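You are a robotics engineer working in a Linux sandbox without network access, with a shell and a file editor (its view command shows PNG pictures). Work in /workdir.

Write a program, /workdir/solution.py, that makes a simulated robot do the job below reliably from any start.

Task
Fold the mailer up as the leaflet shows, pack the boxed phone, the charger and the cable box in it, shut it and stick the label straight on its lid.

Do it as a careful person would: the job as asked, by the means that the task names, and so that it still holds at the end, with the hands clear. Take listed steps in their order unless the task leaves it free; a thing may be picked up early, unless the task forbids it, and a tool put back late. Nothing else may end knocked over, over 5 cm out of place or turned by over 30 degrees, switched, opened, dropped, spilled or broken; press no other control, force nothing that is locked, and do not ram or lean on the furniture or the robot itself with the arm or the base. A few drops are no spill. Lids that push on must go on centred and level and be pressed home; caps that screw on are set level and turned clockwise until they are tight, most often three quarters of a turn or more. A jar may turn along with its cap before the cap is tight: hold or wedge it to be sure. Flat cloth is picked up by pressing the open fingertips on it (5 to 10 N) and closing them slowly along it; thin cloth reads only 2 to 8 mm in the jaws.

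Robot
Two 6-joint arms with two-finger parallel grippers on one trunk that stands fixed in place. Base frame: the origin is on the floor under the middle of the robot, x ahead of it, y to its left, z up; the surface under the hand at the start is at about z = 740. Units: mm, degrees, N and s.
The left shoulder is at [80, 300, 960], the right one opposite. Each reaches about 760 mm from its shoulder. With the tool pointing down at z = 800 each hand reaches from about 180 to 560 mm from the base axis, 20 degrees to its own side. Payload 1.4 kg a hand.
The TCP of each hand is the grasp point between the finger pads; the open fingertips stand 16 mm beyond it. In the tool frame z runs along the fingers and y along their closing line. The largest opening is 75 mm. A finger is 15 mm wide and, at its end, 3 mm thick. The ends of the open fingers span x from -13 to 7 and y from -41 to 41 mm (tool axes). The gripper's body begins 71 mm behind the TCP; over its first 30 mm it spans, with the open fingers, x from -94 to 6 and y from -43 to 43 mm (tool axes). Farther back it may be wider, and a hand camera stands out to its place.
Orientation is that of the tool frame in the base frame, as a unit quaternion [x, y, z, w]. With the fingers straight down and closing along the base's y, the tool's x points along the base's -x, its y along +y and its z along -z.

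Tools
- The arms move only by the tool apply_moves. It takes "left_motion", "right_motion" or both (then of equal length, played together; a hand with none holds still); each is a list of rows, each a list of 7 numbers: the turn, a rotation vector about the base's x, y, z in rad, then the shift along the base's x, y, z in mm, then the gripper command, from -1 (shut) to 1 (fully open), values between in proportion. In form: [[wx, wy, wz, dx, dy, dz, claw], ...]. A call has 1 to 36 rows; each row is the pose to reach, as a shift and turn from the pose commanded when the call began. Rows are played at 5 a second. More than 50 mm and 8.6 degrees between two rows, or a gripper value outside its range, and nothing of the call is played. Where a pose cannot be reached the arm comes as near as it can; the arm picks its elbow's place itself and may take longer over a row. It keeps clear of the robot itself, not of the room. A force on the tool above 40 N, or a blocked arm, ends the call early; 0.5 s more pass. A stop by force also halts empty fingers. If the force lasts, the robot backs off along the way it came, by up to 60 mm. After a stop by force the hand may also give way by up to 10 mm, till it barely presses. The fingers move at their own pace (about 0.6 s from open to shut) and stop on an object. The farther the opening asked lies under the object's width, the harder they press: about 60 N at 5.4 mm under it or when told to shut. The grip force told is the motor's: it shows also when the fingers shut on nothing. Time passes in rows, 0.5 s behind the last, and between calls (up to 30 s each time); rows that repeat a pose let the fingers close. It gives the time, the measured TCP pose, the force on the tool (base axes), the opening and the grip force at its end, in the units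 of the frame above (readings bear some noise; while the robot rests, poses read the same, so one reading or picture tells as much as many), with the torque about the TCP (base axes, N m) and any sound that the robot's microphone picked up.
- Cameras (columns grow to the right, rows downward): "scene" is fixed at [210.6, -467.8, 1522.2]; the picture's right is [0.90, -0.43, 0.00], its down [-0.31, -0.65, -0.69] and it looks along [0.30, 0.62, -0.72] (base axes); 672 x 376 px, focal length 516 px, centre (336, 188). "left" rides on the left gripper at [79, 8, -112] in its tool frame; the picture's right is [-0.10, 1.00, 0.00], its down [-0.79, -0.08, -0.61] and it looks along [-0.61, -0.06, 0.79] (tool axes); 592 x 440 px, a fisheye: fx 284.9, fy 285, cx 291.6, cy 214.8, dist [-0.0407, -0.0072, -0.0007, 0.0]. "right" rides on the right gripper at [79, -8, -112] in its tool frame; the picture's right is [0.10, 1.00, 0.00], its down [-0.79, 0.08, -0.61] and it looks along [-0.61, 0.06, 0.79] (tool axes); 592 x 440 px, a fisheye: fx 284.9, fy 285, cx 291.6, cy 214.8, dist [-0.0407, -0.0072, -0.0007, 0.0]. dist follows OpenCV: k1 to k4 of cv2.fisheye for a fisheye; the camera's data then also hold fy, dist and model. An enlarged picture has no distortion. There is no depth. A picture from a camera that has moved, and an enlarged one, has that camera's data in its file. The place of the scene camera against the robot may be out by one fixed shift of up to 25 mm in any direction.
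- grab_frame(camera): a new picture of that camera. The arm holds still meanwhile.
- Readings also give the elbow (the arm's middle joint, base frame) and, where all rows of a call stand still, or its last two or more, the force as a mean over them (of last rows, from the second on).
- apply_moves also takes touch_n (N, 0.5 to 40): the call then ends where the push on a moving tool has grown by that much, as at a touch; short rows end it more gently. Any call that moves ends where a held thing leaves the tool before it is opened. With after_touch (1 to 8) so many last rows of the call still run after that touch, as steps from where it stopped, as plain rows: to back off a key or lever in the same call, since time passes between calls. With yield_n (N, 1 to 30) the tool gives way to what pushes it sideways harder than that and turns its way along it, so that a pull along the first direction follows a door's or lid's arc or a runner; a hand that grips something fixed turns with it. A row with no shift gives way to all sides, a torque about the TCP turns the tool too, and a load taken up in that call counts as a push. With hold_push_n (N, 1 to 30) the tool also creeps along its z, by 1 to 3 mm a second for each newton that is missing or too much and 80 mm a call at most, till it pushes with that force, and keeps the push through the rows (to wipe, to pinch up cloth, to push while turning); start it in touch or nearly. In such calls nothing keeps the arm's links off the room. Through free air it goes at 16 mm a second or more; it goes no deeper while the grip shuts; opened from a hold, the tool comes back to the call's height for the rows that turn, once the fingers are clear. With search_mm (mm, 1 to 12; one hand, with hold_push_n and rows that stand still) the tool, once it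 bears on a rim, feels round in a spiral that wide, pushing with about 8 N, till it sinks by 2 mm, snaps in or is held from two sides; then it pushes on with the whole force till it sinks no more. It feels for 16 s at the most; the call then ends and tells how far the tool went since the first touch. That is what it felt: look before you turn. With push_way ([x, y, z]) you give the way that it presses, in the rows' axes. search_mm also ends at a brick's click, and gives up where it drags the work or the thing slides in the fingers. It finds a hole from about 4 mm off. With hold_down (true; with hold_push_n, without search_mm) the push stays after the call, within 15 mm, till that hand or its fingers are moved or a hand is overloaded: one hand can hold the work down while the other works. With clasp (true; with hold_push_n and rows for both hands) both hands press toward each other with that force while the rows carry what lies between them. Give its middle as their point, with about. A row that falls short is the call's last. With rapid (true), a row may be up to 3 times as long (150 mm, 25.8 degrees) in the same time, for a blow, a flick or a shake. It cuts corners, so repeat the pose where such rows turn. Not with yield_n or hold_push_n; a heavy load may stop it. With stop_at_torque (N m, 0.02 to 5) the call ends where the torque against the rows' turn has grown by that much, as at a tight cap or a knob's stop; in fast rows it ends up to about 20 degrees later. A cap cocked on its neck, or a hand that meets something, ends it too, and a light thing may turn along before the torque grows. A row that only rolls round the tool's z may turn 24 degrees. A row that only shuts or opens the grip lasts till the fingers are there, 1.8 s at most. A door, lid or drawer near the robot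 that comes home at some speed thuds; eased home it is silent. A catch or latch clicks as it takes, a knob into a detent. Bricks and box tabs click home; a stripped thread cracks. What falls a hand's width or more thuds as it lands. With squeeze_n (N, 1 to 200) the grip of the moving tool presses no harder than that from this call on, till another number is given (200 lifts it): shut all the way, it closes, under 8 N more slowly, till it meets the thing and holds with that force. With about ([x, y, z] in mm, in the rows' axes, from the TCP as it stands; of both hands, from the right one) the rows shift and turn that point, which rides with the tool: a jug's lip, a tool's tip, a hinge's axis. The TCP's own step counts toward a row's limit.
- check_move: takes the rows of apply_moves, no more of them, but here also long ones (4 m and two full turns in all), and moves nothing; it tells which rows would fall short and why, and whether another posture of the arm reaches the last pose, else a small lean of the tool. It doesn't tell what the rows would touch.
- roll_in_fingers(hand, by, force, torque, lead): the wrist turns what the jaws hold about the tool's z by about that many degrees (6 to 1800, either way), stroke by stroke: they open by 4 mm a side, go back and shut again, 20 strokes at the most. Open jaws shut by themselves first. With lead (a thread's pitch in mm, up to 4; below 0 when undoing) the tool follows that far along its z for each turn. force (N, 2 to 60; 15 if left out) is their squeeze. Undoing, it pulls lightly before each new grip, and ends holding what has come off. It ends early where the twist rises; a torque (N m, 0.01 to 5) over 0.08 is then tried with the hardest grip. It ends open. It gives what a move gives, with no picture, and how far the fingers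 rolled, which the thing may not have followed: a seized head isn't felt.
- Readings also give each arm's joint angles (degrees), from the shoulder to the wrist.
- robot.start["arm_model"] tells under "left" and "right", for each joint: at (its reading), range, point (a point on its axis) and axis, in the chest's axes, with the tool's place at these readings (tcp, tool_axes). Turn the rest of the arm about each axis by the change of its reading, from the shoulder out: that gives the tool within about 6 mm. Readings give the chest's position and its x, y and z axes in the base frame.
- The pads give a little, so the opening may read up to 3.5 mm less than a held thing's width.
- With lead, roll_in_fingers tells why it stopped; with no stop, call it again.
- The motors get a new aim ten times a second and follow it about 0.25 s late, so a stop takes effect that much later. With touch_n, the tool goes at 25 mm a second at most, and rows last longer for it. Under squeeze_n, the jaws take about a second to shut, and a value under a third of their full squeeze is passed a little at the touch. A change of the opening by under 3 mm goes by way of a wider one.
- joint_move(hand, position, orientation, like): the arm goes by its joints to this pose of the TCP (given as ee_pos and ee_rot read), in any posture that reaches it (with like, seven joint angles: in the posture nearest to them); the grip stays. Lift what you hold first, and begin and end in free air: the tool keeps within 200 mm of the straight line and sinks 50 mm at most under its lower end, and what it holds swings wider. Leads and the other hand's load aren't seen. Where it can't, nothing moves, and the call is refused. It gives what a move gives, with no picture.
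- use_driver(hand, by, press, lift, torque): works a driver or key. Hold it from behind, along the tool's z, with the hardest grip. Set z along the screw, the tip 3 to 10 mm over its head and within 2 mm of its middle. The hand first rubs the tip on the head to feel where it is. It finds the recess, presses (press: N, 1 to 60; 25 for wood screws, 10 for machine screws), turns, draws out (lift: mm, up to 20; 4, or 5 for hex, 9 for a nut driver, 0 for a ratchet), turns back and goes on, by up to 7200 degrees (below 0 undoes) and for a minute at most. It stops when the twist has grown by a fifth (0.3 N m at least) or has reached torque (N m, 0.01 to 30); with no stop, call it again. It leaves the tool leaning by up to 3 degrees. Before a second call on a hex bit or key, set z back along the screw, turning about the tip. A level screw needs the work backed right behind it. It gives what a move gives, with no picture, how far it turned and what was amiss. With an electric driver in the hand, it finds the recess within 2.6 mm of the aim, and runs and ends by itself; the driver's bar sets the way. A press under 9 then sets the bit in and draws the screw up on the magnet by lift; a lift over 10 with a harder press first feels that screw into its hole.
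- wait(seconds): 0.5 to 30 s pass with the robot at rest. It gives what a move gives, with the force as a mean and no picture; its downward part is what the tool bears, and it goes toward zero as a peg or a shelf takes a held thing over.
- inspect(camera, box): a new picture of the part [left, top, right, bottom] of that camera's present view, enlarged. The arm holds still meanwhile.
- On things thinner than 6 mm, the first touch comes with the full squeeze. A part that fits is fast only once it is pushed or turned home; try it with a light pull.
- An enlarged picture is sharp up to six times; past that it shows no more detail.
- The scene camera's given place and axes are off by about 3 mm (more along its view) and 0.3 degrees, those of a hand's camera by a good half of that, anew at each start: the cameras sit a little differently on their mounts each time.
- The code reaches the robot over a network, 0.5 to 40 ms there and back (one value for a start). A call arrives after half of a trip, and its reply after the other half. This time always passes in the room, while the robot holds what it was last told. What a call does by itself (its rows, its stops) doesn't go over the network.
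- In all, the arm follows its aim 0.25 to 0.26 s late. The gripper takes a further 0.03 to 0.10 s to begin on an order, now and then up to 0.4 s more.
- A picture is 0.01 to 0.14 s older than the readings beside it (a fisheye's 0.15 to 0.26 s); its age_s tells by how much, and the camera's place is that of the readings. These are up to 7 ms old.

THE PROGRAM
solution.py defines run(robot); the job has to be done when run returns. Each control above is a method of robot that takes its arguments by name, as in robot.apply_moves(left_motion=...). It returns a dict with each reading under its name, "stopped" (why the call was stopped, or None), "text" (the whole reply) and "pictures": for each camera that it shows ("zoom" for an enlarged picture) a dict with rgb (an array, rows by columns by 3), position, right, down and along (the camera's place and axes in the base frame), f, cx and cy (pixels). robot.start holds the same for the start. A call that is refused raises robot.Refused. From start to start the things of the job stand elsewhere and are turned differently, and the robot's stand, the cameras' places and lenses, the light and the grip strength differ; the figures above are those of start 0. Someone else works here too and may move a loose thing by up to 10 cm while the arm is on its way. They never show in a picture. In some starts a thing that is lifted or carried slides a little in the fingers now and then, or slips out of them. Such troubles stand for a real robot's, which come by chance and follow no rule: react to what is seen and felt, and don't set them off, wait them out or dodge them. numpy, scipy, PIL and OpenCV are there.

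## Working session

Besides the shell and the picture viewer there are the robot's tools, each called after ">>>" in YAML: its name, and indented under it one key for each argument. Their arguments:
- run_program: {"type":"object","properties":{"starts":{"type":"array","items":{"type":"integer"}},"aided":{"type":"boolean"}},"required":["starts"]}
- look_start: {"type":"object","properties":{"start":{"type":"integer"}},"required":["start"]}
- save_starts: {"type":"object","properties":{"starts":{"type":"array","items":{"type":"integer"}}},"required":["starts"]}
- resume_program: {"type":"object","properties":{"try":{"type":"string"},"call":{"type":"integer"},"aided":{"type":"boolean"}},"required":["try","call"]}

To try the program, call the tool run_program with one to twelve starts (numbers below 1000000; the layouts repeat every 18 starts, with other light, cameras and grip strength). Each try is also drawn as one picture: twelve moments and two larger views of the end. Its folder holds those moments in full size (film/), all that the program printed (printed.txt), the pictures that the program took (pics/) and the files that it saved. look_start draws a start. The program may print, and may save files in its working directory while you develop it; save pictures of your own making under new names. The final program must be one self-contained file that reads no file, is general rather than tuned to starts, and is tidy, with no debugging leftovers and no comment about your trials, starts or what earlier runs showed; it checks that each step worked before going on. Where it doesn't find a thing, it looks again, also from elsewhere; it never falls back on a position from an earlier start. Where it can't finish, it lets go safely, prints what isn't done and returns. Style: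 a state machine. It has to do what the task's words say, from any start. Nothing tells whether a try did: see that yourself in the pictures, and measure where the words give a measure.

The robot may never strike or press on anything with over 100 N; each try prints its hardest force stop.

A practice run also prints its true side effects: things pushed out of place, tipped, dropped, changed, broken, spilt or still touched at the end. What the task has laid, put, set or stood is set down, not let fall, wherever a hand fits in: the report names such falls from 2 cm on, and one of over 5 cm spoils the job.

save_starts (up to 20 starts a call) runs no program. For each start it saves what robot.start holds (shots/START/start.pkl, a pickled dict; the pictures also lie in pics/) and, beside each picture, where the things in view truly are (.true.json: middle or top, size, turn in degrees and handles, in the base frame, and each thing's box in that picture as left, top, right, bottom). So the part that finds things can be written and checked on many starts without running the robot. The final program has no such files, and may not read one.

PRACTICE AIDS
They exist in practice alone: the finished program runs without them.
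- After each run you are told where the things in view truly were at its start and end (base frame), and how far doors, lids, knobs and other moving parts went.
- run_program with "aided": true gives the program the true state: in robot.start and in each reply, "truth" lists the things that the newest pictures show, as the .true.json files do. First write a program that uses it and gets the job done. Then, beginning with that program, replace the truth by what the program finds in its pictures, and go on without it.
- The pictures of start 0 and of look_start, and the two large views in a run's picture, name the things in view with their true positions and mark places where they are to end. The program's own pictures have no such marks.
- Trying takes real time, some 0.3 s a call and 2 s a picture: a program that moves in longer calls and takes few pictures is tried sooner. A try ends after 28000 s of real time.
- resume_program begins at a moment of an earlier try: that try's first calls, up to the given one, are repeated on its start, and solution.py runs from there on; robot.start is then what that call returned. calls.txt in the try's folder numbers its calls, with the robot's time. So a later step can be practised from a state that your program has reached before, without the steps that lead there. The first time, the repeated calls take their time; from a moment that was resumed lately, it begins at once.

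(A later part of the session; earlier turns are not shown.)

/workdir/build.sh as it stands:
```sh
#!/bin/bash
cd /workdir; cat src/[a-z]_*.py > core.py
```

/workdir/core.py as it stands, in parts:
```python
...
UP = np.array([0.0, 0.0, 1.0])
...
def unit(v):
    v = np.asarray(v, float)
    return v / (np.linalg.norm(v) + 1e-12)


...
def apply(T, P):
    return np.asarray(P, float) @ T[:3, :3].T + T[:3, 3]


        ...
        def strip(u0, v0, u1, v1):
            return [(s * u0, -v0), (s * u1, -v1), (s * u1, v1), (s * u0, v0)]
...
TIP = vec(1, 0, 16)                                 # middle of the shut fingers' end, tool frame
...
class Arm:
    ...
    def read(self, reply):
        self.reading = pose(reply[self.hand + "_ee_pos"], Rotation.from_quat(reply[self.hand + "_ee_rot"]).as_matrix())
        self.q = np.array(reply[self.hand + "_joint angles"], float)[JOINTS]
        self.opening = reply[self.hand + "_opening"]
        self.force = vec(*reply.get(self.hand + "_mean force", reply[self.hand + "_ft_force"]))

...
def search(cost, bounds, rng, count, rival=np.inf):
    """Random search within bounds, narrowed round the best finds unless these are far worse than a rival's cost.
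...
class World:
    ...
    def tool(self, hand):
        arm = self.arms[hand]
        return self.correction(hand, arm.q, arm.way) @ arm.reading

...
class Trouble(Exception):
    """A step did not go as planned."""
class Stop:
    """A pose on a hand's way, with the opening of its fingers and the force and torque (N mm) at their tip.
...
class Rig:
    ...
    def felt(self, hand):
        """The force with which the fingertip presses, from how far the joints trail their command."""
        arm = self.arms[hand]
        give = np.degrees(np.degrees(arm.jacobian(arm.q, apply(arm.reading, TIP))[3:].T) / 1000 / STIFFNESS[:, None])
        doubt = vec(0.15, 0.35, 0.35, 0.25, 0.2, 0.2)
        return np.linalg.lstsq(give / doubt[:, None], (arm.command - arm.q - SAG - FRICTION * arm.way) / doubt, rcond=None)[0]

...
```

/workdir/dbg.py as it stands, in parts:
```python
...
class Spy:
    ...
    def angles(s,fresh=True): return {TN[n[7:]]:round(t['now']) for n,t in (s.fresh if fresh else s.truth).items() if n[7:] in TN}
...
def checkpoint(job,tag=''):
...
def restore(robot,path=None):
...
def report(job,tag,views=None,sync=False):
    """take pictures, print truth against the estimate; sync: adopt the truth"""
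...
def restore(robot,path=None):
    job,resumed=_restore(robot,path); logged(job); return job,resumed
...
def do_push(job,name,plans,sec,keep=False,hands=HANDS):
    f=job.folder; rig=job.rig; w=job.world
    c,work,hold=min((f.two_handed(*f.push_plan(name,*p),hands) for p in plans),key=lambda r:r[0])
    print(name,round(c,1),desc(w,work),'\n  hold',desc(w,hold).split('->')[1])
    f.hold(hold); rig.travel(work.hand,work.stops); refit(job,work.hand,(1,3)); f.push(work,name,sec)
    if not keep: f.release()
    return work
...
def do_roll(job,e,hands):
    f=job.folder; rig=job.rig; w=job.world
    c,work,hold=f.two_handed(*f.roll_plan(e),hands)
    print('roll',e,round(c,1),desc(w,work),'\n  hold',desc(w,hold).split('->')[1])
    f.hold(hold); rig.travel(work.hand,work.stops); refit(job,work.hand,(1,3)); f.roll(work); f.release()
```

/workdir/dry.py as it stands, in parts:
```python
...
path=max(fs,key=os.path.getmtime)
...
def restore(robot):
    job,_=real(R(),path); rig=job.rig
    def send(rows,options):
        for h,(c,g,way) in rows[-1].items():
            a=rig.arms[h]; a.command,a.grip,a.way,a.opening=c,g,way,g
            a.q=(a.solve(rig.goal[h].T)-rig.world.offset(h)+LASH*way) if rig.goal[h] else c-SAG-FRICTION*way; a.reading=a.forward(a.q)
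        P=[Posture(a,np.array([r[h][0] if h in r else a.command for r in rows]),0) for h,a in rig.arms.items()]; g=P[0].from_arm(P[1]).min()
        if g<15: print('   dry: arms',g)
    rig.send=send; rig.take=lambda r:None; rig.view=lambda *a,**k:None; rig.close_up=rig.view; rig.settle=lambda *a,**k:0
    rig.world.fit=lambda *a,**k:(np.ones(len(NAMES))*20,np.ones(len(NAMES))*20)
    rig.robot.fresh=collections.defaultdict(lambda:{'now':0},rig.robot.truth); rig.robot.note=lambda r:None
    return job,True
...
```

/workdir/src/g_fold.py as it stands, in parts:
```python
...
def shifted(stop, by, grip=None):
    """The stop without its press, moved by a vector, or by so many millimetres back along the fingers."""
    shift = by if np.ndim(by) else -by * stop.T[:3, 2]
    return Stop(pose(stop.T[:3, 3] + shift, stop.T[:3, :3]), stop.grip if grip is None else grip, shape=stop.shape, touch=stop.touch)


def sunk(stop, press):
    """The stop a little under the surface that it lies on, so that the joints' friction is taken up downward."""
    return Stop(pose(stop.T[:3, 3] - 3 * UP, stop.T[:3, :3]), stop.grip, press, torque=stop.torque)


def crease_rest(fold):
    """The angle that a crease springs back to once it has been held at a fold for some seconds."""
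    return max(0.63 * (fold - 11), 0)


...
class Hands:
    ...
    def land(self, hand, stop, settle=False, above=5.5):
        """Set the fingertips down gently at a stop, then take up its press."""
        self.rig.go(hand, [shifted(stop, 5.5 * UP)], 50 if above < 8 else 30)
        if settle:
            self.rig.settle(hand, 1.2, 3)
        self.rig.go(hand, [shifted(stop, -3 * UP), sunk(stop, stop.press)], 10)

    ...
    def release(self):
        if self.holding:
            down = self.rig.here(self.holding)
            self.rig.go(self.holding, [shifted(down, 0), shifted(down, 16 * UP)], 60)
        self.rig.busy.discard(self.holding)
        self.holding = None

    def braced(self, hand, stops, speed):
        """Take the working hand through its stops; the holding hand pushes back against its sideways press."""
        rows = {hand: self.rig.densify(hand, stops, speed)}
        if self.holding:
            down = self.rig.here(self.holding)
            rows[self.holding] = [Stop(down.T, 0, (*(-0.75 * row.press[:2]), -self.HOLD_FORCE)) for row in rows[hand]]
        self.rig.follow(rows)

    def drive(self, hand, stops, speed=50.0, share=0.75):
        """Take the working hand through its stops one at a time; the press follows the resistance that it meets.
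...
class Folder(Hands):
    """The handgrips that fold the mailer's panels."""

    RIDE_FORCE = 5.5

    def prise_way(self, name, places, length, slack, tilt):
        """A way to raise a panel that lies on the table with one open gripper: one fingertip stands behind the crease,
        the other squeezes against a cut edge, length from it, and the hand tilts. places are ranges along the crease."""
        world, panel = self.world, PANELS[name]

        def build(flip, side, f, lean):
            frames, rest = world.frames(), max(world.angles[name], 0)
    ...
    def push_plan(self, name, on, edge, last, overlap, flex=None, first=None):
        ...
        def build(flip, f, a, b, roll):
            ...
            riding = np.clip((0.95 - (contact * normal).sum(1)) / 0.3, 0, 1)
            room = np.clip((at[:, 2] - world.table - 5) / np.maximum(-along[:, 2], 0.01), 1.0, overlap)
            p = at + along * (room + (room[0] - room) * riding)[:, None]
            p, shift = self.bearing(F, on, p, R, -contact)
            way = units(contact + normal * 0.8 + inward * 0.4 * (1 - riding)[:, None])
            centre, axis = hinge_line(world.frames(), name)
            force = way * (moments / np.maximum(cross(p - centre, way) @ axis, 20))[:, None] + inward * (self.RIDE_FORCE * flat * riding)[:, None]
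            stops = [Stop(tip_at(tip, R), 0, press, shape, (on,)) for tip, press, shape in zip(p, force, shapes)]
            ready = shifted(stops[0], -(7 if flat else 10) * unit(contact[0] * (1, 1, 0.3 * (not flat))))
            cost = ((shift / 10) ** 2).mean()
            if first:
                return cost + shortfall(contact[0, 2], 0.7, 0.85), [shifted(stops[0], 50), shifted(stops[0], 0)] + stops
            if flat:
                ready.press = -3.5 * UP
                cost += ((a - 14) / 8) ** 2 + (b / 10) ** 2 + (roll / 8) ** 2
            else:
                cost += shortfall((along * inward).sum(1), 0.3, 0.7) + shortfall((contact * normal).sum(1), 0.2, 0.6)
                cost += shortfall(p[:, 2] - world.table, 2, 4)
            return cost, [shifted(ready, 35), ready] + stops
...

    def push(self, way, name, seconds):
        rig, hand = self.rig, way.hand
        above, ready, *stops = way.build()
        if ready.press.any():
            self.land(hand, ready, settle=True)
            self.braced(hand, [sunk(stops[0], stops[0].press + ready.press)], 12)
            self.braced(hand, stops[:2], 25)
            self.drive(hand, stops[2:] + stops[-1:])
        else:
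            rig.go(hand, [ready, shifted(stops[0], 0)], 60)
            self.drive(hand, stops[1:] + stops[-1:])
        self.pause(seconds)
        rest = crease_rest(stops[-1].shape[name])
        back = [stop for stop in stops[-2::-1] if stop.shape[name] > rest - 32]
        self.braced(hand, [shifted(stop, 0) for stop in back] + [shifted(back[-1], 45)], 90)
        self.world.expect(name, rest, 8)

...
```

```bash
cd /workdir && cut -c1-230 runs/052_start10/log.txt | grep -v "fly<\|land<hold\|release" | head -120
```

```text
fit [-94.1 367.7  -5.8 738.9] front=15 back=77 lid=-17 | true front=14 back=77 lid=-17
86 t214 push<do_push L[32.4 -118.1 3.3] e[0.3 0.2 0.6] felt[0 0 -1] F6 R[75.1 1.5 -4.8] e[3.6 -7.3 -4.7] felt[-1 1 -16] F18 | front=14 back=77 lid=-17 m[370, -3][-93, 0]
87 t216 braced<drive L[34.1 -104.9 25.2] e[1.9 5.4 4.9] felt[1 6 0] F8 R[74.3 -3.4 -5.9] e[2.8 -12.2 -5.8] felt[1 -3 -15] F17 | front=36 back=77 lid=-17 m[370, -4][-93, 0]
88 t217 braced<drive L[33.9 -97.7 33.1] e[-0.3 -0.6 2. ] felt[1 6 -1] F10 R[74. -3.8 -6. ] e[2.5 -12.6 -5.8] felt[1 -4 -16] F17 | front=46 back=77 lid=-17 m[370, -4][-93, 0]
89 t218 braced<drive L[34. -75.8 46.6] e[-0.9 4.2 7.8] felt[3 8 -7] F14 R[73.8 -3.8 -6. ] e[2.3 -12.6 -5.8] felt[0 -4 -16] F17 | front=72 back=77 lid=-17 m[370, -4][-93, 0]
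90 t219 braced<drive L[33.8 -42.9 47.2] e[-0.2 17.8 5.3] felt[1 5 -2] F11 R[73.9 -4.2 -6.1] e[2.4 -13. -6. ] felt[0 -4 -16] F18 | front=108 back=77 lid=-17 m[370, -4][-93, 0]
91 t220 braced<drive L[33.4 -34.1 43.1] e[0.5 12.1 3.2] felt[0 3 -3] F11 R[74. -3.3 -6.1] e[2.5 -12.1 -5.9] felt[0 -3 -17] F17 | front=121 back=77 lid=-17 m[370, -4][-93, 0]
92 t222 braced<drive L[31.7 -32.8 32.7] e[-0.9 1.1 -1.2] felt[0 3 -3] F11 R[74.4 -1.5 -5.3] e[2.9 -10.3 -5.1] felt[-1 -1 -17] F18 | front=131 back=77 lid=-17 m[370, -4][-93, 0]
93 t223 braced<drive L[36.2 -38.9 23.7] e[3.2 -14.6 -1.3] felt[0 3 -5] F13 R[75. 0.9 -4.9] e[3.5 -7.9 -4.8] felt[-2 0 -18] F17 | front=134 feR=-7 back=77 lid=-17 m[370, -4][-93, 0]
94 t224 braced<drive L[36.1 -38.9 23.6] e[3.2 -14.5 -1.5] felt[-1 4 -6] F13 R[75. -1.4 -5.6] e[3.5 -10.2 -5.4] felt[-1 -1 -17] F17 | front=134 feR=-7 back=77 lid=-17 m[370, -4][-93, 0]
96 t236 braced<push L[13.7 -83.3 77.9] e[1.4 1.8 0.5] felt[0 0 0] F6 R[75.1 1.5 -5. ] e[3.6 -7.3 -4.9] felt[-2 1 -18] F17 | front=80 back=77 lid=-17 m[370, -4][-93, 0]
fit [-92.7 369.4  -5.7 738.7] front=80 back=77 lid=-17 | true front=80 back=77
105 t261 push<do_push L[-25.1 -12.6 0.7] e[0. 2.7 1.8] felt[0 0 -18] F20 R[147.9 77.8 15.5] e[0.3 -1.1 2.6] felt[-2 2 -3] F5 | front=80 back=77 m[370, -4][-93, 0]
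106 t262 braced<drive L[-23.8 -12.4 1.1] e[1.3 2.9 2.3] felt[1 1 -17] F20 R[146.1 60.3 17.1] e[0.8 -2.3 0.4] felt[-3 1 -4] F7 | beR=14 front=80 back=79 m[370, -4][-93, 0]
107 t263 braced<drive L[-24.2 -12.6 1.1] e[0.9 2.7 2.3] felt[1 0 -18] F21 R[141.3 45. 18.8] e[3.5 -2.8 -1.3] felt[-3 2 -3] F7 | beR=29 front=80 back=83 m[370, -4][-93, 0]
108 t264 braced<drive L[-24.2 -12.6 1.1] e[0.9 2.7 2.3] felt[1 0 -18] F20 R[127.6 31.8 21.1] e[1.4 -4.5 -1.8] felt[-2 2 -2] F6 | beR=50 front=80 back=82 m[370, -4][-93, 0]
109 t265 braced<drive L[-23.9 -13.2 0.7] e[1.2 2.1 1.9] felt[1 0 -17] F19 R[112.1 25.5 25.5] e[-1.1 -2.6 -0.4] felt[-2 1 -2] F8 | beR=73 front=80 back=81 m[370, -4][-93, 0]
110 t267 braced<drive L[-23.6 -14.2 0.7] e[1.5 1.1 1.9] felt[1 0 -17] F21 R[94.6 28.6 32.6] e[-4.4 4.4 5. ] felt[-2 1 -1] F6 | beR=99 front=80 back=74 m[370, -4][-93, 0]
111 t268 braced<drive L[-23.6 -14.4 0.7] e[1.5 0.9 1.9] felt[1 -1 -17] F21 R[81.7 32.4 34.5] e[-4.2 7.9 6.9] felt[-1 0 0] F7 | beR=120 front=80 back=72 m[370, -4][-93, 0]
112 t269 braced<drive L[-24.1 -14.1 0.6] e[1. 1.2 1.8] felt[0 -1 -17] F20 R[71.5 37.1 32. ] e[-1.8 8.2 5.9] felt[-1 0 0] F7 | beR=139 front=80 back=72 m[370, -4][-93, 0]
113 t270 braced<drive L[-24.3 -14.3 0.7] e[0.8 1.1 1.9] felt[0 -1 -18] F19 R[63. 43. 27.5] e[0.2 6.5 4.5] felt[-1 0 -1] F8 | beR=154 front=80 back=71 lid=-17 m[370, -4][-93, 0]
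114 t271 braced<drive L[-24.2 -14.4 0.7] e[0.9 1. 1.9] felt[0 -1 -17] F20 R[62.8 43. 27.3] e[-0. 6.5 4.2] felt[-1 0 0] F7 | beR=154 front=80 back=71 lid=-17 m[370, -4][-93, 0]
116 t280 braced<push L[-24.1 -13.8 0.8] e[1. 1.6 2. ] felt[0 0 -18] F20 R[145.4 10. 54.4] e[-1.1 -0.1 1.2] felt[0 0 0] F6 | front=80 beR=91 back=70 m[370, -4][-93, 0]
fit [-93.3 364.9  -6.7 738.7] front=80 back=70 lid=-17 flap=2 beR=91 | true back=70 front=80 beR=91
124 t298 push<do_push L[-9.4 5. 1.3] e[0.2 3. 2.2] felt[0 0 -17] F21 R[143. -83.2 20.3] e[0.5 -1.8 1.2] felt[0 1 0] F5 | back=70 front=80 beR=91 m[370, -4][-93, 0]
125 t299 braced<drive L[-8.3 3.2 1. ] e[1.3 1.2 1.9] felt[1 -1 -16] F20 R[138.9 -57.1 22.3] e[-2.1 9.2 0.6] felt[-1 1 1] F7 | feR=18 front=87 back=70 beR=91 m[370, -4][-93, 0]
126 t300 braced<drive L[-9.2 4. 1.3] e[0.4 2. 2.2] felt[1 -1 -17] F20 R[132.9 -45.1 26.4] e[-2.4 7.1 1.7] felt[-1 0 1] F7 | feR=35 front=87 back=70 beR=91 m[370, -4][-93, 0]
127 t302 braced<drive L[-8.9 4.2 1.3] e[0.8 2.2 2.2] felt[1 -1 -17] F20 R[127. -37.3 29.3] e[-0.3 1.3 0.9] felt[-1 0 0] F7 | feR=48 front=86 back=70 beR=91 m[370, -4][-93, 0]
128 t303 braced<drive L[-9.1 4.5 1.4] e[0.5 2.5 2.3] felt[1 0 -17] F19 R[113.8 -29.2 31.5] e[0.2 -1.2 0.8] felt[-1 0 0] F7 | feR=70 front=85 back=70 beR=91 m[370, -4][-93, 0]
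129 t304 braced<drive L[-9.2 4.8 1.2] e[0.5 2.8 2.1] felt[1 0 -17] F22 R[97.8 -24.6 32.4] e[-0.6 -1.3 1.1] felt[0 0 1] F7 | feR=96 front=83 back=70 beR=91 m[370, -4][-93, 0]
130 t305 braced<drive L[-9.1 4.6 1.2] e[0.6 2.6 2.1] felt[0 0 -17] F20 R[85. -26.1 31.7] e[1.3 -2.5 1.3] felt[-1 0 0] F8 | feR=116 front=83 beR=91 back=70 m[370, -4][-93, 0]
131 t306 braced<drive L[-9.4 5. 1.2] e[0.2 3. 2.1] felt[1 0 -18] F20 R[72.2 -31.7 28.8] e[1.3 -4.4 0.9] felt[-1 0 0] F4 | feR=135 back=70 front=80 beR=91 m[370, -4][-93, 0]
132 t307 braced<drive L[-9.5 5. 1.2] e[0.1 3. 2.1] felt[0 0 -17] F21 R[60.4 -36.4 23.7] e[1.8 -3.6 -0.2] felt[0 0 0] F5 | feR=148 back=70 front=78 beR=91 m[370, -4][-93, 0]
133 t308 braced<drive L[-9.5 5. 1.2] e[0.1 3. 2.1] felt[0 0 -18] F21 R[60.1 -36. 23.5] e[1.4 -3.1 -0.3] felt[0 0 0] F4 | feR=148 back=70 front=77 beR=91 m[370, -4][-93, 0]
135 t317 braced<push L[-9.2 4.5 1.2] e[0.5 2.5 2.1] felt[0 0 -17] F20 R[156.3 -22.3 58.9] e[-2.2 3.2 0.9] felt[1 0 1] F5 | back=70 front=74 feR=88 beR=91 m[370, -4][-93, 0]
fit [-94.1 367.4  -8.1 738.7] front=74 back=70 lid=-17 flap=2 feR=88 beR=91 | true feR=88 front=74 beR=91 back=70
144 t340 push<do_push L[-141.3 77.2 13.7] e[-0.4 -0.5 -0.8] felt[0 1 -1] F7 R[33.5 -6. -0.4] e[0.9 -0.8 -0.2] felt[-1 1 -16] F20 | feR=88 front=74 beR=91 back=70 m[370, -4][-93, 0]
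145 t341 braced<drive L[-138.5 57. 18.5] e[0.1 -5.1 -1.6] felt[2 0 0] F7 R[33.4 -5.5 -0.2] e[0.8 -0.4 -0. ] felt[-2 2 -16] F21 | beL=16 feR=88 front=74 beR=91 back=73 m[370, -4][-93, 0]
146 t342 braced<drive L[-131.8 42.2 23. ] e[-0.8 -5.5 -2.1] felt[2 1 -1] F7 R[33.3 -5.5 -0.3] e[0.7 -0.4 -0. ] felt[-1 1 -16] F20 | beL=34 feR=88 front=74 beR=91 back=74 m[370, -4][-93, 0]
147 t343 braced<drive L[-121.4 32.4 26.4] e[-0.8 -4.9 -3.6] felt[1 1 0] F9 R[33.2 -6. -0.3] e[0.6 -0.8 -0. ] felt[-1 1 -16] F20 | beL=53 feR=88 front=74 beR=91 back=73 m[370, -4][-93, 0]
148 t344 braced<drive L[-111. 29.4 30.8] e[-1.2 -1.8 -2.1] felt[2 0 0] F7 R[33.4 -5.8 -0.3] e[0.8 -0.7 -0.1] felt[-1 1 -16] F20 | beL=71 feR=88 front=74 beR=91 back=72 m[370, -4][-93, 0]
149 t346 braced<drive L[-97.3 29. 34.1] e[0.7 0.9 -0.1] felt[2 1 -1] F7 R[32.8 -6.6 -0.3] e[0.2 -1.5 -0.1] felt[-2 0 -16] F19 | beL=95 feR=88 front=74 beR=91 back=72 m[370, -4][-93, 0]
150 t347 braced<drive L[-84.7 33.7 36.3] e[0.4 5.5 2.6] felt[2 1 -2] F7 R[32.6 -7. -0.3] e[0. -1.9 -0.1] felt[-2 0 -16] F21 | beL=117 feR=88 front=74 beR=91 back=68 m[370, -4][-93, 0]
151 t348 braced<drive L[-72.8 40.9 35.1] e[-0.1 9.5 3.8] felt[2 1 -1] F8 R[32.4 -7.4 -0.1] e[-0.2 -2.3 0.1] felt[-1 0 -16] F20 | beL=139 feR=88 front=74 beR=91 back=67 m[370, -4][-93, 0]
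152 t349 braced<drive L[-62. 49. 31.7] e[-1.3 11.1 5.1] felt[1 1 -1] F7 R[32.8 -7.5 -0.2] e[0.2 -2.4 0. ] felt[-1 -1 -16] F20 | beL=159 feR=88 front=74 back=65 beR=91 lid=-17 m[370, -4][-93, 0]
153 t350 braced<drive L[-61.6 49.5 31.4] e[-1. 11.6 4.8] felt[1 0 -1] F7 R[33.3 -7. -0.4] e[0.7 -1.9 -0.2] felt[-1 0 -17] F20 | beL=159 feR=88 front=74 back=65 beR=91 lid=-17 m[370, -4][-93, 0]
155 t359 braced<push L[-148. 25. 63.8] e[-0.1 0.9 0.6] felt[0 0 0] F6 R[33.4 -6.5 -0.5] e[0.8 -1.4 -0.3] felt[-1 1 -17] F20 | feR=88 front=74 beR=91 beL=95 back=65 m[370, -4][-93, 0]
fit [-94.4 362.3  -8.8 738.7] front=74 back=64 lid=-17 flap=2 feR=88 beR=91 beL=95 | true front=74 feR=88 back=65 beR=91 beL=95
163 t376 push<do_push L[-140.9 -76.9 24. ] e[0.8 1.7 1.8] felt[1 0 -1] F6 R[14.8 -16. -1.1] e[1.3 -1.6 -0.4] felt[-1 0 -17] F20 | front=74 feR=88 back=65 beR=91 beL=95 m[370, -4][-93, 0]
164 t377 braced<drive L[-136.9 -55.6 29.4] e[3. 8. 2.9] felt[1 1 0] F7 R[13.3 -17.8 -0.7] e[-0.2 -3.4 0.1] felt[-1 -1 -16] F19 | feL=16 front=81 feR=88 back=65 beR=91 beL=95 m[370, -4][-93, 0]
165 t378 braced<drive L[-133.2 -47.9 32.5] e[1.1 3.7 2.6] felt[2 1 -2] F7 R[13.3 -17.6 -0.7] e[-0.1 -3.2 0.1] felt[-1 0 -16] F20 | feL=19 front=88 feR=88 back=65 beR=91 beL=95 m[370, -4][-93, 0]
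166 t379 braced<drive L[-125.7 -39.2 35.9] e[0.4 1.5 1.5] felt[2 1 -1] F8 R[13.6 -17.3 -0.7] e[0.2 -2.9 0.1] felt[-2 0 -17] F19 | feL=36 front=91 feR=88 back=65 beL=95 beR=91 m[370, -4][-93, 0]
167 t380 braced<drive L[-112.5 -32.6 38.8] e[0.8 -0.9 1.1] felt[2 0 -1] F8 R[13.5 -17.3 -0.6] e[0.1 -2.9 0.1] felt[-2 0 -17] F19 | feL=69 front=86 feR=88 beL=95 back=65 beR=91 m[370, -4][-93, 0]
168 t382 braced<drive L[-95.4 -24.8 41. ] e[4.5 2.6 2. ] felt[1 -1 0] F8 R[13.8 -16.5 -0.8] e[0.4 -2.1 -0.1] felt[-2 1 -17] F19 | feL=102 front=77 beL=95 feR=88 back=65 beR=91 m[370, -4][-93, 0]
169 t383 braced<drive L[-82.7 -29. 39.7] e[2.4 -1.7 1.3] felt[1 0 -1] F8 R[14.3 -16.1 -0.9] e[0.9 -1.6 -0.2] felt[-2 1 -17] F18 | feL=124 front=77 beL=95 feR=88 back=65 beR=91 m[370, -4][-93, 0]
170 t384 braced<drive L[-71.6 -35.9 36.7] e[0.5 -5.1 0.7] felt[1 0 -1] F3 R[14.6 -16.1 -1.3] e[1.2 -1.7 -0.5] felt[-1 1 -17] F20 | feL=143 front=75 feR=88 beL=95 back=65 beR=91 m[370, -4][-93, 0]
171 t385 braced<drive L[-59.1 -42.1 31.6] e[0.6 -5. -0.1] felt[0 0 -1] F4 R[14.9 -16. -1.3] e[1.5 -1.6 -0.5] felt[-1 1 -18] F20 | feL=158 front=72 feR=88 back=65 beL=95 beR=91 m[370, -4][-93, 0]
172 t386 braced<drive L[-58.5 -40.9 30.4] e[1.2 -3.8 -1.3] felt[0 0 0] F4 R[14.7 -16.3 -1.3] e[1.2 -1.9 -0.5] felt[-1 1 -17] F20 | feL=157 front=72 feR=88 back=65 beL=95 beR=91 m[370, -4][-93, 0]
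174 t395 braced<push L[-152.6 -27.6 69.5] e[0.5 1. 1.2] felt[0 0 -1] F4 R[14.7 -16.7 -1.4] e[1.3 -2.3 -0.6] felt[-1 0 -18] F18 | front=71 feR=88 feL=93 back=65 beR=91 beL=95 m[370, -4][-93, 0]
fit [-93.1 368.3  -8.3 738.7] front=70 back=63 lid=-18 flap=2 feR=88 beR=91 feL=93 beL=95 | true beR=91 feR=88 back=65 front=71
183 t415 land<push L[-230.1 -3.2 3.9] e[-1.1 1.3 0.4] felt[0 0 -1] F3 R[57.8 18.1 -0.6] e[-2. -2.8 0.7] felt[0 1 -17] F21 | beR=91 feR=88 back=65 front=71 m[370, -4][-93, 0]
184 t416 settle<land L[-229.1 -4.2 2.4] e[-0.1 0.3 -1.1] felt[0 0 0] F3 R[57.8 18.1 -0.6] e[-2. -2.8 0.7] felt[0 1 -17] F21 | beR=91 feR=88 back=65 front=71 m[370, -4][-93, 0]
185 t418 land<push L[-229.2 -0.8 0.1] e[-0.2 3.8 5. ] felt[1 0 -6] F11 R[57.8 18.2 -0.6] e[-2. -2.7 0.7] felt[0 1 -17] F21 | beR=91 feR=88 back=65 front=71 m[370, -4][-93, 0]
186 t420 braced<push L[-227.4 -1. 0.4] e[-5.4 3.5 5.3] felt[7 0 -9] F15 R[55.5 18.3 -0.3] e[-4.3 -2.5 1. ] felt[-4 1 -18] F20 | beR=91 feR=88 back=65 front=71 m[370, -4][-93, 0]
187 t422 braced<push L[-190.5 -4.1 26.9] e[29.1 0.4 5.5] felt[0 0 1] F3 R[54.9 18.1 -0.3] e[-4.9 -2.8 1. ] felt[-5 1 -18] F22 | beR=91 feR=88 back=65 front=71 feL=93 m[370, -4][-93, 0]
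188 t423 braced<drive L[-187.2 -4.3 49.5] e[23.7 0.2 5. ] felt[-1 0 -2] F3 R[55.5 18.1 -0.3] e[-4.3 -2.8 1. ] felt[-4 1 -18] F21 | beR=91 feR=88 back=65 front=71 feL=93 m[370, -4][-93, 0]
189 t424 braced<drive L[-183.4 -4.1 69.1] e[7.2 0.5 2.8] felt[-1 0 -2] F4 R[57.5 18.6 -0.5] e[-2.3 -2.3 0.8] felt[-1 1 -17] F21 | beR=91 feR=88 back=65 front=71 feL=93 m[370, -4][-93, 0]
190 t426 braced<drive L[-161.1 -4. 87.2] e[1.5 0.6 0.8] felt[0 0 0] F4 R[57.7 18.5 -0.6] e[-2.2 -2.3 0.7] felt[-1 1 -17] F20 | beR=91 feR=88 back=65 feL=93 front=71 m[370, -4][-93, 0]
191 t428 braced<drive L[-127. -3.2 104.2] e[2.2 1.4 2.8] felt[0 0 -1] F4 R[57.6 18.5 -0.6] e[-2.2 -2.3 0.7] felt[-1 1 -17] F21 | beR=91 feR=88 back=65 feL=93 beL=95 front=71 m[370, -4][-93, 0]
192 t429 braced<drive L[-95. -4.1 108.8] e[1.6 0.5 2.3] felt[0 0 -1] F9 R[57.7 18.5 -0.6] e[-2.1 -2.4 0.7] felt[-1 1 -17] F21 | beR=91 feR=88 back=65 feL=93 beL=95 front=71 m[370, -4][-93, 0]
193 t430 braced<drive L[-94.8 -4. 108.8] e[1.7 0.6 2.4] felt[1 0 -1] F9 R[57.5 18.5 -0.6] e[-2.3 -2.4 0.7] felt[-1 1 -17] F21 | beR=91 feR=88 back=65 feL=93 beL=95 front=71 m[370, -4][-93, 0]
195 t435 braced<push L[-220.4 -1.7 90.2] e[1.4 2.7 1.9] felt[0 0 -1] F3 R[57.8 18.5 -0.6] e[-2. -2.4 0.7] felt[0 1 -17] F21 | beR=91 feR=88 back=65 front=71 m[370, -4][-93, 0]
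fit [-93.  373.6  -6.5 738.7] front=71 back=65 lid=-18 flap=2 feR=88 beR=91 feL=93 beL=95 outerL=46 | true beR=91 back=65 feR=88 front=71 lid=-18
203 t452 roll<do_roll L[-185.5 5.2 71.5] e[0.2 0.5 1.5] felt[0 0 -1] F7 R[51.6 11.1 -0.8] e[1.5 -1.9 -1. ] felt[-1 1 -17] F19 | beR=91 back=65 feR=88 front=71 beL=95 m[370, -4][-93, 0]
204 t454 braced<roll L[-127. 6.8 101.5] e[6. 2.1 1.7] felt[0 0 0] F8 R[50.1 10.8 -0.6] e[-0. -2.2 -0.8] felt[-1 1 -17] F19 | beR=91 back=65 feR=88 beL=95 front=71 feL=93 m[370, -4][-93, 0]
205 t456 braced<roll L[-70.7 3.3 105.3] e[17.6 3.7 3.1] felt[0 0 -1] F7 R[49. 10.5 -0.2] e[-1.1 -2.5 -0.5] felt[-3 1 -16] F20 | beR=91 back=65 feR=88 beL=95 feL=93 front=71 m[370, -4][-93, 0]
206 t457 braced<roll L[-72.5 0.5 89.6] e[17.3 0.8 -3.4] felt[1 0 0] F4 o40.0/0 R[48.7 10.4 -0.2] e[-1.4 -2.6 -0.5] felt[-3 1 -17] F19 | beR=91 back=65 feR=88 beL=95 feL=93 front=71 m[370, -4][-93, 0]
207 t458 braced<roll L[-81.5 -4.1 73.2] e[10.3 -3.8 -6.8] felt[0 0 0] F3 o66.8/0 R[49. 10.4 -0.3] e[-1.1 -2.6 -0.6] felt[-2 1 -17] F19 | beR=91 feL=93 beL=95 back=65 feR=88 front=71 m[370, -4][-93, 0]
208 t460 braced<roll L[-85.2 -7.8 54. ] e[3.9 -7.4 -9.5] felt[0 0 0] F2 o71.8/0 R[49.3 10.5 -0.4] e[-0.8 -2.5 -0.6] felt[-2 1 -17] F21 | feL=93 beR=91 beL=95 back=65 feR=88 front=71 m[370, -4][-93, 0]
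209 t461 braced<roll L[-80.3 -7.4 40.4] e[2. -7. -8.9] felt[0 0 0] F3 o56.0/0 R[50.4 11.1 -0.6] e[0.2 -1.9 -0.8] felt[-2 1 -18] F20 | feL=93 beR=91 beL=95 back=65 feR=88 front=71 m[370, -4][-93, 0]
210 t462 braced<roll L[-78.3 -5.6 30.4] e[1.5 -5.3 -6.4] felt[0 0 0] F4 o38.8/0 R[50.4 11.1 -0.6] e[0.2 -1.9 -0.8] felt[-1 1 -18] F20 | feL=93 beL=95 beR=91 back=65 feR=88 front=71 m[370, -4][-93, 0]
211 t463 braced<roll L[-82.4 -3.4 23.3] e[2.4 -3.1 -3.4] felt[0 0 0] F3 o25.8/0 R[50.4 11. -0.6] e[0.3 -2. -0.8] felt[-1 1 -17] F19 | feL=93 beL=95 beR=91 back=65 feR=88 front=71 m[370, -4][-93, 0]
212 t464 braced<roll L[-92.7 -3.7 18.1] e[0.3 -3.4 -3.4] felt[0 0 1] F3 o9.8/0 R[50.7 11.2 -0.5] e[0.6 -1.8 -0.7] felt[-1 1 -18] F20 | feL=93 beL=95 beR=91 back=65 feR=88 front=71 m[370, -4][-93, 0]
213 t466 roll<do_roll L[-91.8 -2.2 19.7] e[1.2 -1.9 -1.8] felt[-1 0 1] F4 R[50.6 11.2 -0.5] e[0.5 -1.8 -0.7] felt[-1 1 -18] F20 | feL=93 beL=90 beR=91 feR=88 back=61 front=71 m[370, -4][-93, 0]
214 t467 roll<do_roll L[-93.2 -3.3 19.1] e[-0.2 -2.9 -2.4] felt[0 0 -7] F2 R[50.6 11.1 -0.5] e[0.5 -1.9 -0.7] felt[-1 1 -18] F19 | feL=93 beL=89 beR=91 feR=88 back=61 front=71 m[370, -4][-93, 0]
215 t469 roll<do_roll L[-92.9 -1.9 19.8] e[0.1 -1.6 -1.7] felt[0 0 1] F5 R[50.6 11.1 -0.5] e[0.5 -1.9 -0.7] felt[-1 1 -18] F19 | feL=93 beL=89 beR=91 feR=88 back=60 front=71 m[370, -4][-93, 0]
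216 t470 roll<do_roll L[-92.6 2.1 21.5] e[0.4 2.4 0. ] felt[0 0 0] F4 o36.0/0 R[50.6 11.1 -0.5] e[0.5 -1.9 -0.7] felt[-1 1 -18] F20 | beL=91 feL=93 beR=91 feR=88 back=60 front=71 m[370, -4][-93, 0]
217 t472 roll<do_roll L[-92.1 -14.5 82.9] e[0.9 2.2 1.6] felt[0 0 -1] F4 o36.0/0 R[50.6 11.1 -0.5] e[0.5 -1.9 -0.7] felt[-1 1 -18] F20 | beR=91 feL=93 feR=88 back=60 beL=91 front=71 m[370, -4][-93, 0]
fit [-93.3 372.   -9.6 738.7] front=71 back=60 lid=-18 flap=2 feR=88 beR=91 feL=93 beL=91 innerL=90 | true front=71 feL=93 back=60 beL=91 feR=88
226 t493 land<push L[-27.3 -36.8 1.8] e[-0.7 -1.3 3.1] felt[0 0 -18] F21 R[229.7 -6.3 5.5] e[0.2 1.4 1.1] felt[0 0 -1] F7 | front=71 feL=93 back=60 beL=91 feR=88 m[370, -4][-93, 0]
227 t494 settle<land L[-27.3 -36.8 1.8] e[-0.7 -1.3 3.1] felt[0 0 -18] F22 R[229.6 -5.9 4.6] e[0.1 1.8 0.2] felt[0 0 -1] F4 | front=71 feL=93 back=60 beL=91 feR=88 m[370, -4][-93, 0]
228 t495 settle<land L[-27.3 -36.8 1.8] e[-0.7 -1.3 3.1] felt[0 0 -18] F21 R[229.4 -6.2 4.1] e[-0.1 1.5 -0.3] felt[0 0 -1] F6 | front=71 feL=93 back=60 beL=91 feR=88 m[370, -4][-93, 0]
229 t496 settle<land L[-27.3 -36.8 1.8] e[-0.7 -1.3 3.1] felt[0 0 -18] F21 R[229.2 -6.4 4.1] e[-0.3 1.3 -0.3] felt[0 0 0] F4 | front=71 feL=93 back=60 beL=91 feR=88 m[370, -4][-93, 0]
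230 t498 land<push L[-27.3 -36.7 1.8] e[-0.7 -1.2 3.2] felt[0 0 -18] F20 R[230.5 -11.1 -1.7] e[1. -3.4 2.4] felt[-1 1 -7] F12 | front=71 feL=93 back=60 beL=91 feR=88 m[370, -4][-93, 0]
231 t499 braced<push L[-24.5 -38. 2.1] e[2.2 -2.4 3.5] felt[4 0 -17] F22 R[227.5 -11.5 -1.3] e[5. -3.8 2.7] felt[-7 2 -9] F16 | front=71 feL=93 back=60 beL=91 feR=88 m[370, -4][-93, 0]
232 t502 braced<push L[-24. -38.2 2.3] e[2.6 -2.6 3.7] felt[4 0 -18] F22 R[195.6 -1.6 28.4] e[-24.4 6.1 6.1] felt[-1 0 1] F5 | front=71 feL=93 back=60 beL=91 feR=88 beR=91 m[370, -4][-93, 0]
233 t503 braced<drive L[-24.5 -38. 2.2] e[2.1 -2.4 3.6] felt[3 0 -18] F21 R[188.4 -4.3 52.3] e[-22.9 3.4 4.8] felt[0 0 0] F5 | front=71 feL=93 back=60 beL=91 feR=88 beR=91 m[370, -4][-93, 0]
234 t504 braced<drive L[-26.5 -37.2 1.9] e[0.1 -1.6 3.3] felt[1 0 -18] F20 R[187. -3. 70.5] e[-5.2 2.4 1.6] felt[0 0 -1] F4 | front=71 feL=93 back=60 beL=91 feR=88 beR=91 m[370, -4][-93, 0]
235 t506 braced<drive L[-26.7 -37.2 1.9] e[-0.1 -1.6 3.3] felt[0 0 -18] F21 R[161.7 -2.7 88.2] e[-3.1 1.4 1.2] felt[0 0 0] F3 | front=71 feL=93 feR=88 back=60 beL=91 beR=91 m[370, -4][-93, 0]
236 t507 braced<drive L[-26.6 -37.2 1.9] e[0. -1.6 3.3] felt[0 0 -18] F22 R[128.5 -2.4 103.2] e[-2.9 1.8 1.7] felt[0 0 -1] F7 | front=71 feL=93 feR=88 beR=91 back=60 beL=91 m[370, -4][-93, 0]
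237 t509 braced<drive L[-26.6 -37.2 1.9] e[0. -1.6 3.3] felt[0 0 -18] F21 R[93.6 -3.9 108.7] e[-2.8 0.9 2. ] felt[0 0 0] F7 | front=71 feL=93 feR=88 beR=91 back=60 beL=91 m[370, -4][-93, 0]
238 t510 braced<drive L[-26.6 -37.2 1.9] e[0. -1.6 3.3] felt[0 0 -18] F20 R[93.8 -3.9 108.7] e[-2.7 0.9 2. ] felt[0 0 0] F7 | front=71 feL=93 feR=88 beR=91 back=60 beL=91 m[370, -4][-93, 0]
240 t514 braced<push L[-26.6 -37.3 1.8] e[0. -1.7 3.2] felt[0 0 -19] F22 R[217.8 -15.4 92.5] e[-0.7 3.1 1.8] felt[0 0 -1] F4 | front=71 feL=93 back=60 beL=91 feR=88 m[370, -4][-93, 0]
fit [-94.4 374.6 -10.4 738.7] front=71 back=60 lid=-18 flap=2 feR=88 beR=91 outerR=46 feL=93 beL=91 innerL=90 | true beL=91 feL=93 back=60 front=71 feR=88
248 t533 roll<do_roll L[-65.1 -2.4 3.1] e[-1.8 1.1 2.6] felt[0 0 -17] F21 R[186.2 3. 70.9] e[1.3 -1.5 0.1] felt[0 0 -1] F6 | beL=91 feL=93 back=60 front=71 feR=88 m[370, -4][-93, 0]
249 t535 braced<roll L[-64.4 -2.8 3. ] e[-1.2 0.7 2.5] felt[1 0 -17] F20 R[124.7 6.7 101.9] e[-7.3 2.1 1.9] felt[0 0 0] F7 | beL=91 feL=93 back=60 beR=91 front=71 feR=88 m[370, -4][-93, 0]
250 t537 braced<roll L[-63.7 -2.6 3.2] e[-0.5 0.9 2.7] felt[2 0 -17] F22 R[68.9 3.6 105.7] e[-19.4 3.8 3.6] felt[0 0 -1] F8 | beL=91 feL=93 back=60 beR=91 feR=88 front=71 m[370, -4][-93, 0]
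251 t538 braced<roll L[-63.6 -2.6 3.2] e[-0.4 0.9 2.7] felt[3 0 -17] F21 R[72.1 -0.1 91. ] e[-17.8 0.2 -2. ] felt[-1 0 0] F3 o40.6/0 | beL=91 feL=93 feR=88 beR=91 back=60 front=71 m[370, -4][-93, 0]
252 t539 braced<roll L[-63.8 -2.6 3.2] e[-0.6 0.9 2.7] felt[2 0 -17] F23 R[81.8 -3.5 73.6] e[-10.1 -3.2 -6.4] felt[0 0 0] F3 o66.0/0 | beL=91 feL=93 feR=88 beR=91 back=60 front=71 m[370, -4][-93, 0]
253 t541 braced<roll L[-64.1 -2.5 3.1] e[-0.9 1. 2.6] felt[1 0 -17] F21 R[86.1 -7.9 54.5] e[-2.9 -7.6 -9. ] felt[0 0 0] F3 o71.6/0 | feR=88 beL=91 feL=93 beR=91 back=60 front=71 m[370, -4][-93, 0]
254 t542 braced<roll L[-64.2 -2.5 3.1] e[-1. 1. 2.6] felt[1 0 -17] F21 R[82. -8. 41.5] e[-0.3 -7.8 -7.8] felt[0 0 -1] F3 o55.6/0 | feR=88 beL=91 beR=91 feL=93 back=60 front=71 m[370, -4][-93, 0]
255 t543 braced<roll L[-64.2 -2.5 3. ] e[-1. 1. 2.5] felt[1 0 -17] F21 R[78.9 -6. 30.9] e[-0.9 -5.8 -5.9] felt[0 0 0] F4 o38.6/0 | feR=88 beL=91 beR=91 feL=93 back=60 front=71 m[370, -4][-93, 0]
256 t544 braced<roll L[-64.5 -2.5 3. ] e[-1.2 1. 2.5] felt[1 0 -17] F21 R[85.1 -4.5 23. ] e[0.3 -4.2 -3.6] felt[0 0 0] F4 o26.8/0 | feR=88 beR=91 beL=91 feL=93 back=60 front=71 m[370, -4][-93, 0]
257 t545 braced<roll L[-64.7 -2.4 2.9] e[-1.4 1.1 2.4] felt[0 0 -17] F21 R[93.4 -3.7 19.1] e[0.4 -3.5 -2.4] felt[0 0 1] F7 o9.2/0 | feR=88 beR=91 beL=91 feL=93 back=60 m[370, -4][-93, 0]
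258 t547 roll<do_roll L[-64.7 -2.4 2.9] e[-1.4 1.1 2.4] felt[0 0 -17] F21 R[94.6 -3.2 19.4] e[1.6 -2.9 -2.1] felt[0 0 1] F7 | feR=88 beR=86 beL=91 feL=93 back=60 m[370, -4][-93, 0]
259 t548 roll<do_roll L[-64.7 -2.4 2.9] e[-1.4 1.1 2.4] felt[0 0 -17] F22 R[94.8 -4.5 18.2] e[1.8 -4.2 -3.3] felt[0 0 -7] F2 | feR=88 beR=87 beL=91 feL=93 back=60 m[370, -4][-93, 0]
260 t550 roll<do_roll L[-64.7 -2.4 2.9] e[-1.4 1.1 2.4] felt[0 0 -17] F22 R[94.2 -2.6 20.6] e[1.2 -2.3 -0.9] felt[0 0 0] F4 | feR=88 beR=87 beL=91 feL=93 back=58 front=71 m[370, -4][-93, 0]
261 t552 roll<do_roll L[-64.7 -2.4 2.9] e[-1.4 1.1 2.4] felt[0 0 -17] F22 R[92.8 0.6 21.4] e[-0.2 0.9 -0.1] felt[0 0 0] F3 o36.0/0 | feR=88 beR=91 beL=91 feL=93 back=58 front=71 m[370, -4][-93, 0]
262 t553 roll<do_roll L[-64.7 -2.4 2.9] e[-1.4 1.1 2.4] felt[0 0 -17] F22 R[92. -14.2 82.8] e[-1. 1.9 1.3] felt[0 0 -1] F4 o36.0/0 | beL=91 feL=93 feR=88 beR=91 back=58 front=71 m[370, -4][-93, 0]
```

```bash
cd /workdir
python - <<'E'
p='src/g_fold.py'; s=open(p).read()
s=s.replace('''            self.land(hand, ready, settle=True)
            self.braced(hand, [sunk(stops[0], stops[0].press + ready.press)], 12)
            self.braced(hand, stops[:2], 25)
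            self.drive(hand, stops[2:] + stops[-1:])''','''            self.ride(hand, ready, *stops[:2])
            self.drive(hand, stops[2:] + stops[-1:], share=1.0)''')
s=s.replace('''    def push(self, way, name, seconds):''','''    def ride(self, hand, ready, at_edge, raised):
        """Slide the fingertips along the table against a cut edge, and take it up with them by friction."""
        for _ in range(3):
            self.land(hand, ready, settle=True)
            level = UP * (apply(self.world.tool(hand), TIP) - apply(at_edge.T, TIP))[2]
            self.braced(hand, [sunk(at_edge, at_edge.press + ready.press)], 12)
            for height, speed in ((0.5, 4), (5, 6)):
                self.braced(hand, [Stop(shifted(at_edge, level + height * UP).T, 0, at_edge.press)], speed)
            self.braced(hand, [raised], 20)
            if self.rig.felt(hand) @ unit(raised.press) > 2.5:
                return
            self.braced(hand, [shifted(raised, 0), shifted(ready, 25 * UP)], 60)
        raise Trouble("the fingers slid over the card's edge")

    def push(self, way, name, seconds):''')
s=s.replace("ready.press = -3.5 * UP","ready.press = -1.5 * UP").replace("RIDE_FORCE = 5.5","RIDE_FORCE = 6.5").replace("-(7 if flat else 10)","-(5 if flat else 10)")
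s=s.replace('''        rest = crease_rest(stops[-1].shape[name])
        back =''','''        rest = max(crease_rest(stops[-1].shape[name]), self.world.angles[name])
        back =''')
open(p,'w').write(s)
E
./build.sh; cat > lg.sh <<'E'
#!/bin/bash
# lg.sh RUN FROM TO [keys regex] : compact log
python - "$@" <<'P'
import sys,re,glob
f=glob.glob(f'/workdir/runs/{sys.argv[1]}*/log.txt')[0]; a,b=int(sys.argv[2]),int(sys.argv[3]); keys=sys.argv[4] if len(sys.argv)>4 else '.'; n=0
for l in open(f):
    t=l.split()
    if t[0].isdigit(): n=int(t[0])
    if not a<=n<=b or re.search('fly<|land<hold|release<|settle<',l): continue
    if t[0].isdigit():
        head,tail=l.split(' | '); 
        parts=re.split(r' (?=[LR]\[)',head)
        keep=[p for p in parts[1:] if not re.search(r'felt\[[^\]]* -(1[4-9]|2\d)\]',p)] or parts[1:]
        ang,m=tail.rsplit('m[',1)
        l=' '.join([t[0],t[2].split('<')[0],*[re.sub(r' F\d+','',re.sub(r'-?\d+\.\d*',lambda x:str(round(float(x[0]))),p)) for p in keep],*[x for x in ang.split() if re.match(keys,x)],re.sub(r'[\[\],]+',' ',m).strip()])
    print(l.strip()[:200])
P
E
chmod +x lg.sh; cat > solution.py <<'E'
import sys; sys.path.insert(0,'/workdir')
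from dbg import *
def run(robot):
    job,resumed=restore(robot); rig=job.rig; w=rig.world; f=job.folder; robot=rig.robot
    do_push(job,'front',[('front',((-60,-116.3),(-20,-116.3)),91,16)],1,hands=['left'],keep=True)
    do_push(job,'back',[('back',((-93,90),(-93,108)),91,14)],1,hands=['left'])
    report(job,'nudge',('scene','left'),sync=True)
    for s,e,h in ((-1,'L','left'),(1,'R','right')):
        try: do_push(job,'outer'+e,[('inner'+e,((218.8*s,-14),(218.8*s,14)),86,16,{'top'+e:7,'inner'+e:6})],1,hands=[h])
        except Trouble as t: print(t); f.release(); continue
        report(job,'outer'+e,(h,),sync=True)
        do_roll(job,e,[h]); report(job,'roll'+e,('scene',h),sync=True)
        checkpoint(job,'side'+e)
E
sed -i 's/rig.settle=lambda \*a,\*\*k:0/rig.settle=lambda *a,**k:0; rig.felt=lambda h:rig.goal[h].press/' dry.py; time python dry.py 052_start10 177
```

```text
front 0.4 left 0.2 tip[-30. -87. 38.] az-126 tilt29 x[-1. 0. -0.3] -> tip[-31. -60. 43.] az-126 tilt29 x[-1. 0. -0.3] 
  hold  tip[50. 8. 3.] az35 tilt16 x[ 0.9 -0.4 -0.2]
back 3.3 left 3.2 tip[-98. 93. 25.] az-143 tilt55 x[ 0.5 -0.8 -0.1] -> tip[-88. 70. 32.] az-143 tilt55 x[ 0.5 -0.8 -0.1] 
  hold  tip[-32. -17. 3.] az-70 tilt17 x[-0.3 -0.9 -0.2]
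nudge
outerL 0.2 left 0.2 tip[-227. -6. -2.] az177 tilt14 x[ 0. -1. 0.] -> tip[-97. -6. 106.] az177 tilt14 x[ 0. -1. 0.] 
  hold  tip[ 12. -27. 1.] az-107 tilt1 x[-0.8 -0.6 -0. ]
outerL
roll L 0.1 left 0.0 tip[-197. 5. 71.] az-90 tilt15 x[-0. -1. -0.3] -> tip[-93. -16. 81.] az-90 tilt15 x[-0. -1. -0.3] 
  hold  tip[ 31. -23. 2.] az-51 tilt15 x[-0.6 -0.8 -0.1]
rollL
outerR 2.6 right 2.6 tip[227. -13. -1.] az-56 tilt14 x[ 0. -1. -0.2] -> tip[ 97. -10. 107.] az-56 tilt14 x[ 0. -1. -0.2] 
  hold  tip[-27. -16. 2.] az-21 tilt3 x[ 0.7 -0.7 -0. ]
outerR
roll R 0.3 right 0.0 tip[197. 5. 71.] az-90 tilt15 x[ 0. -1. -0.3] -> tip[ 93. -16. 81.] az-90 tilt15 x[ 0. -1. -0.3] 
  hold  tip[-35. -21. 2.] az-166 tilt16 x[ 0.1 -1. -0. ]
rollR
dry ok 16.065519477
real	0m16.098s
user	0m15.976s
sys	0m0.151s
```

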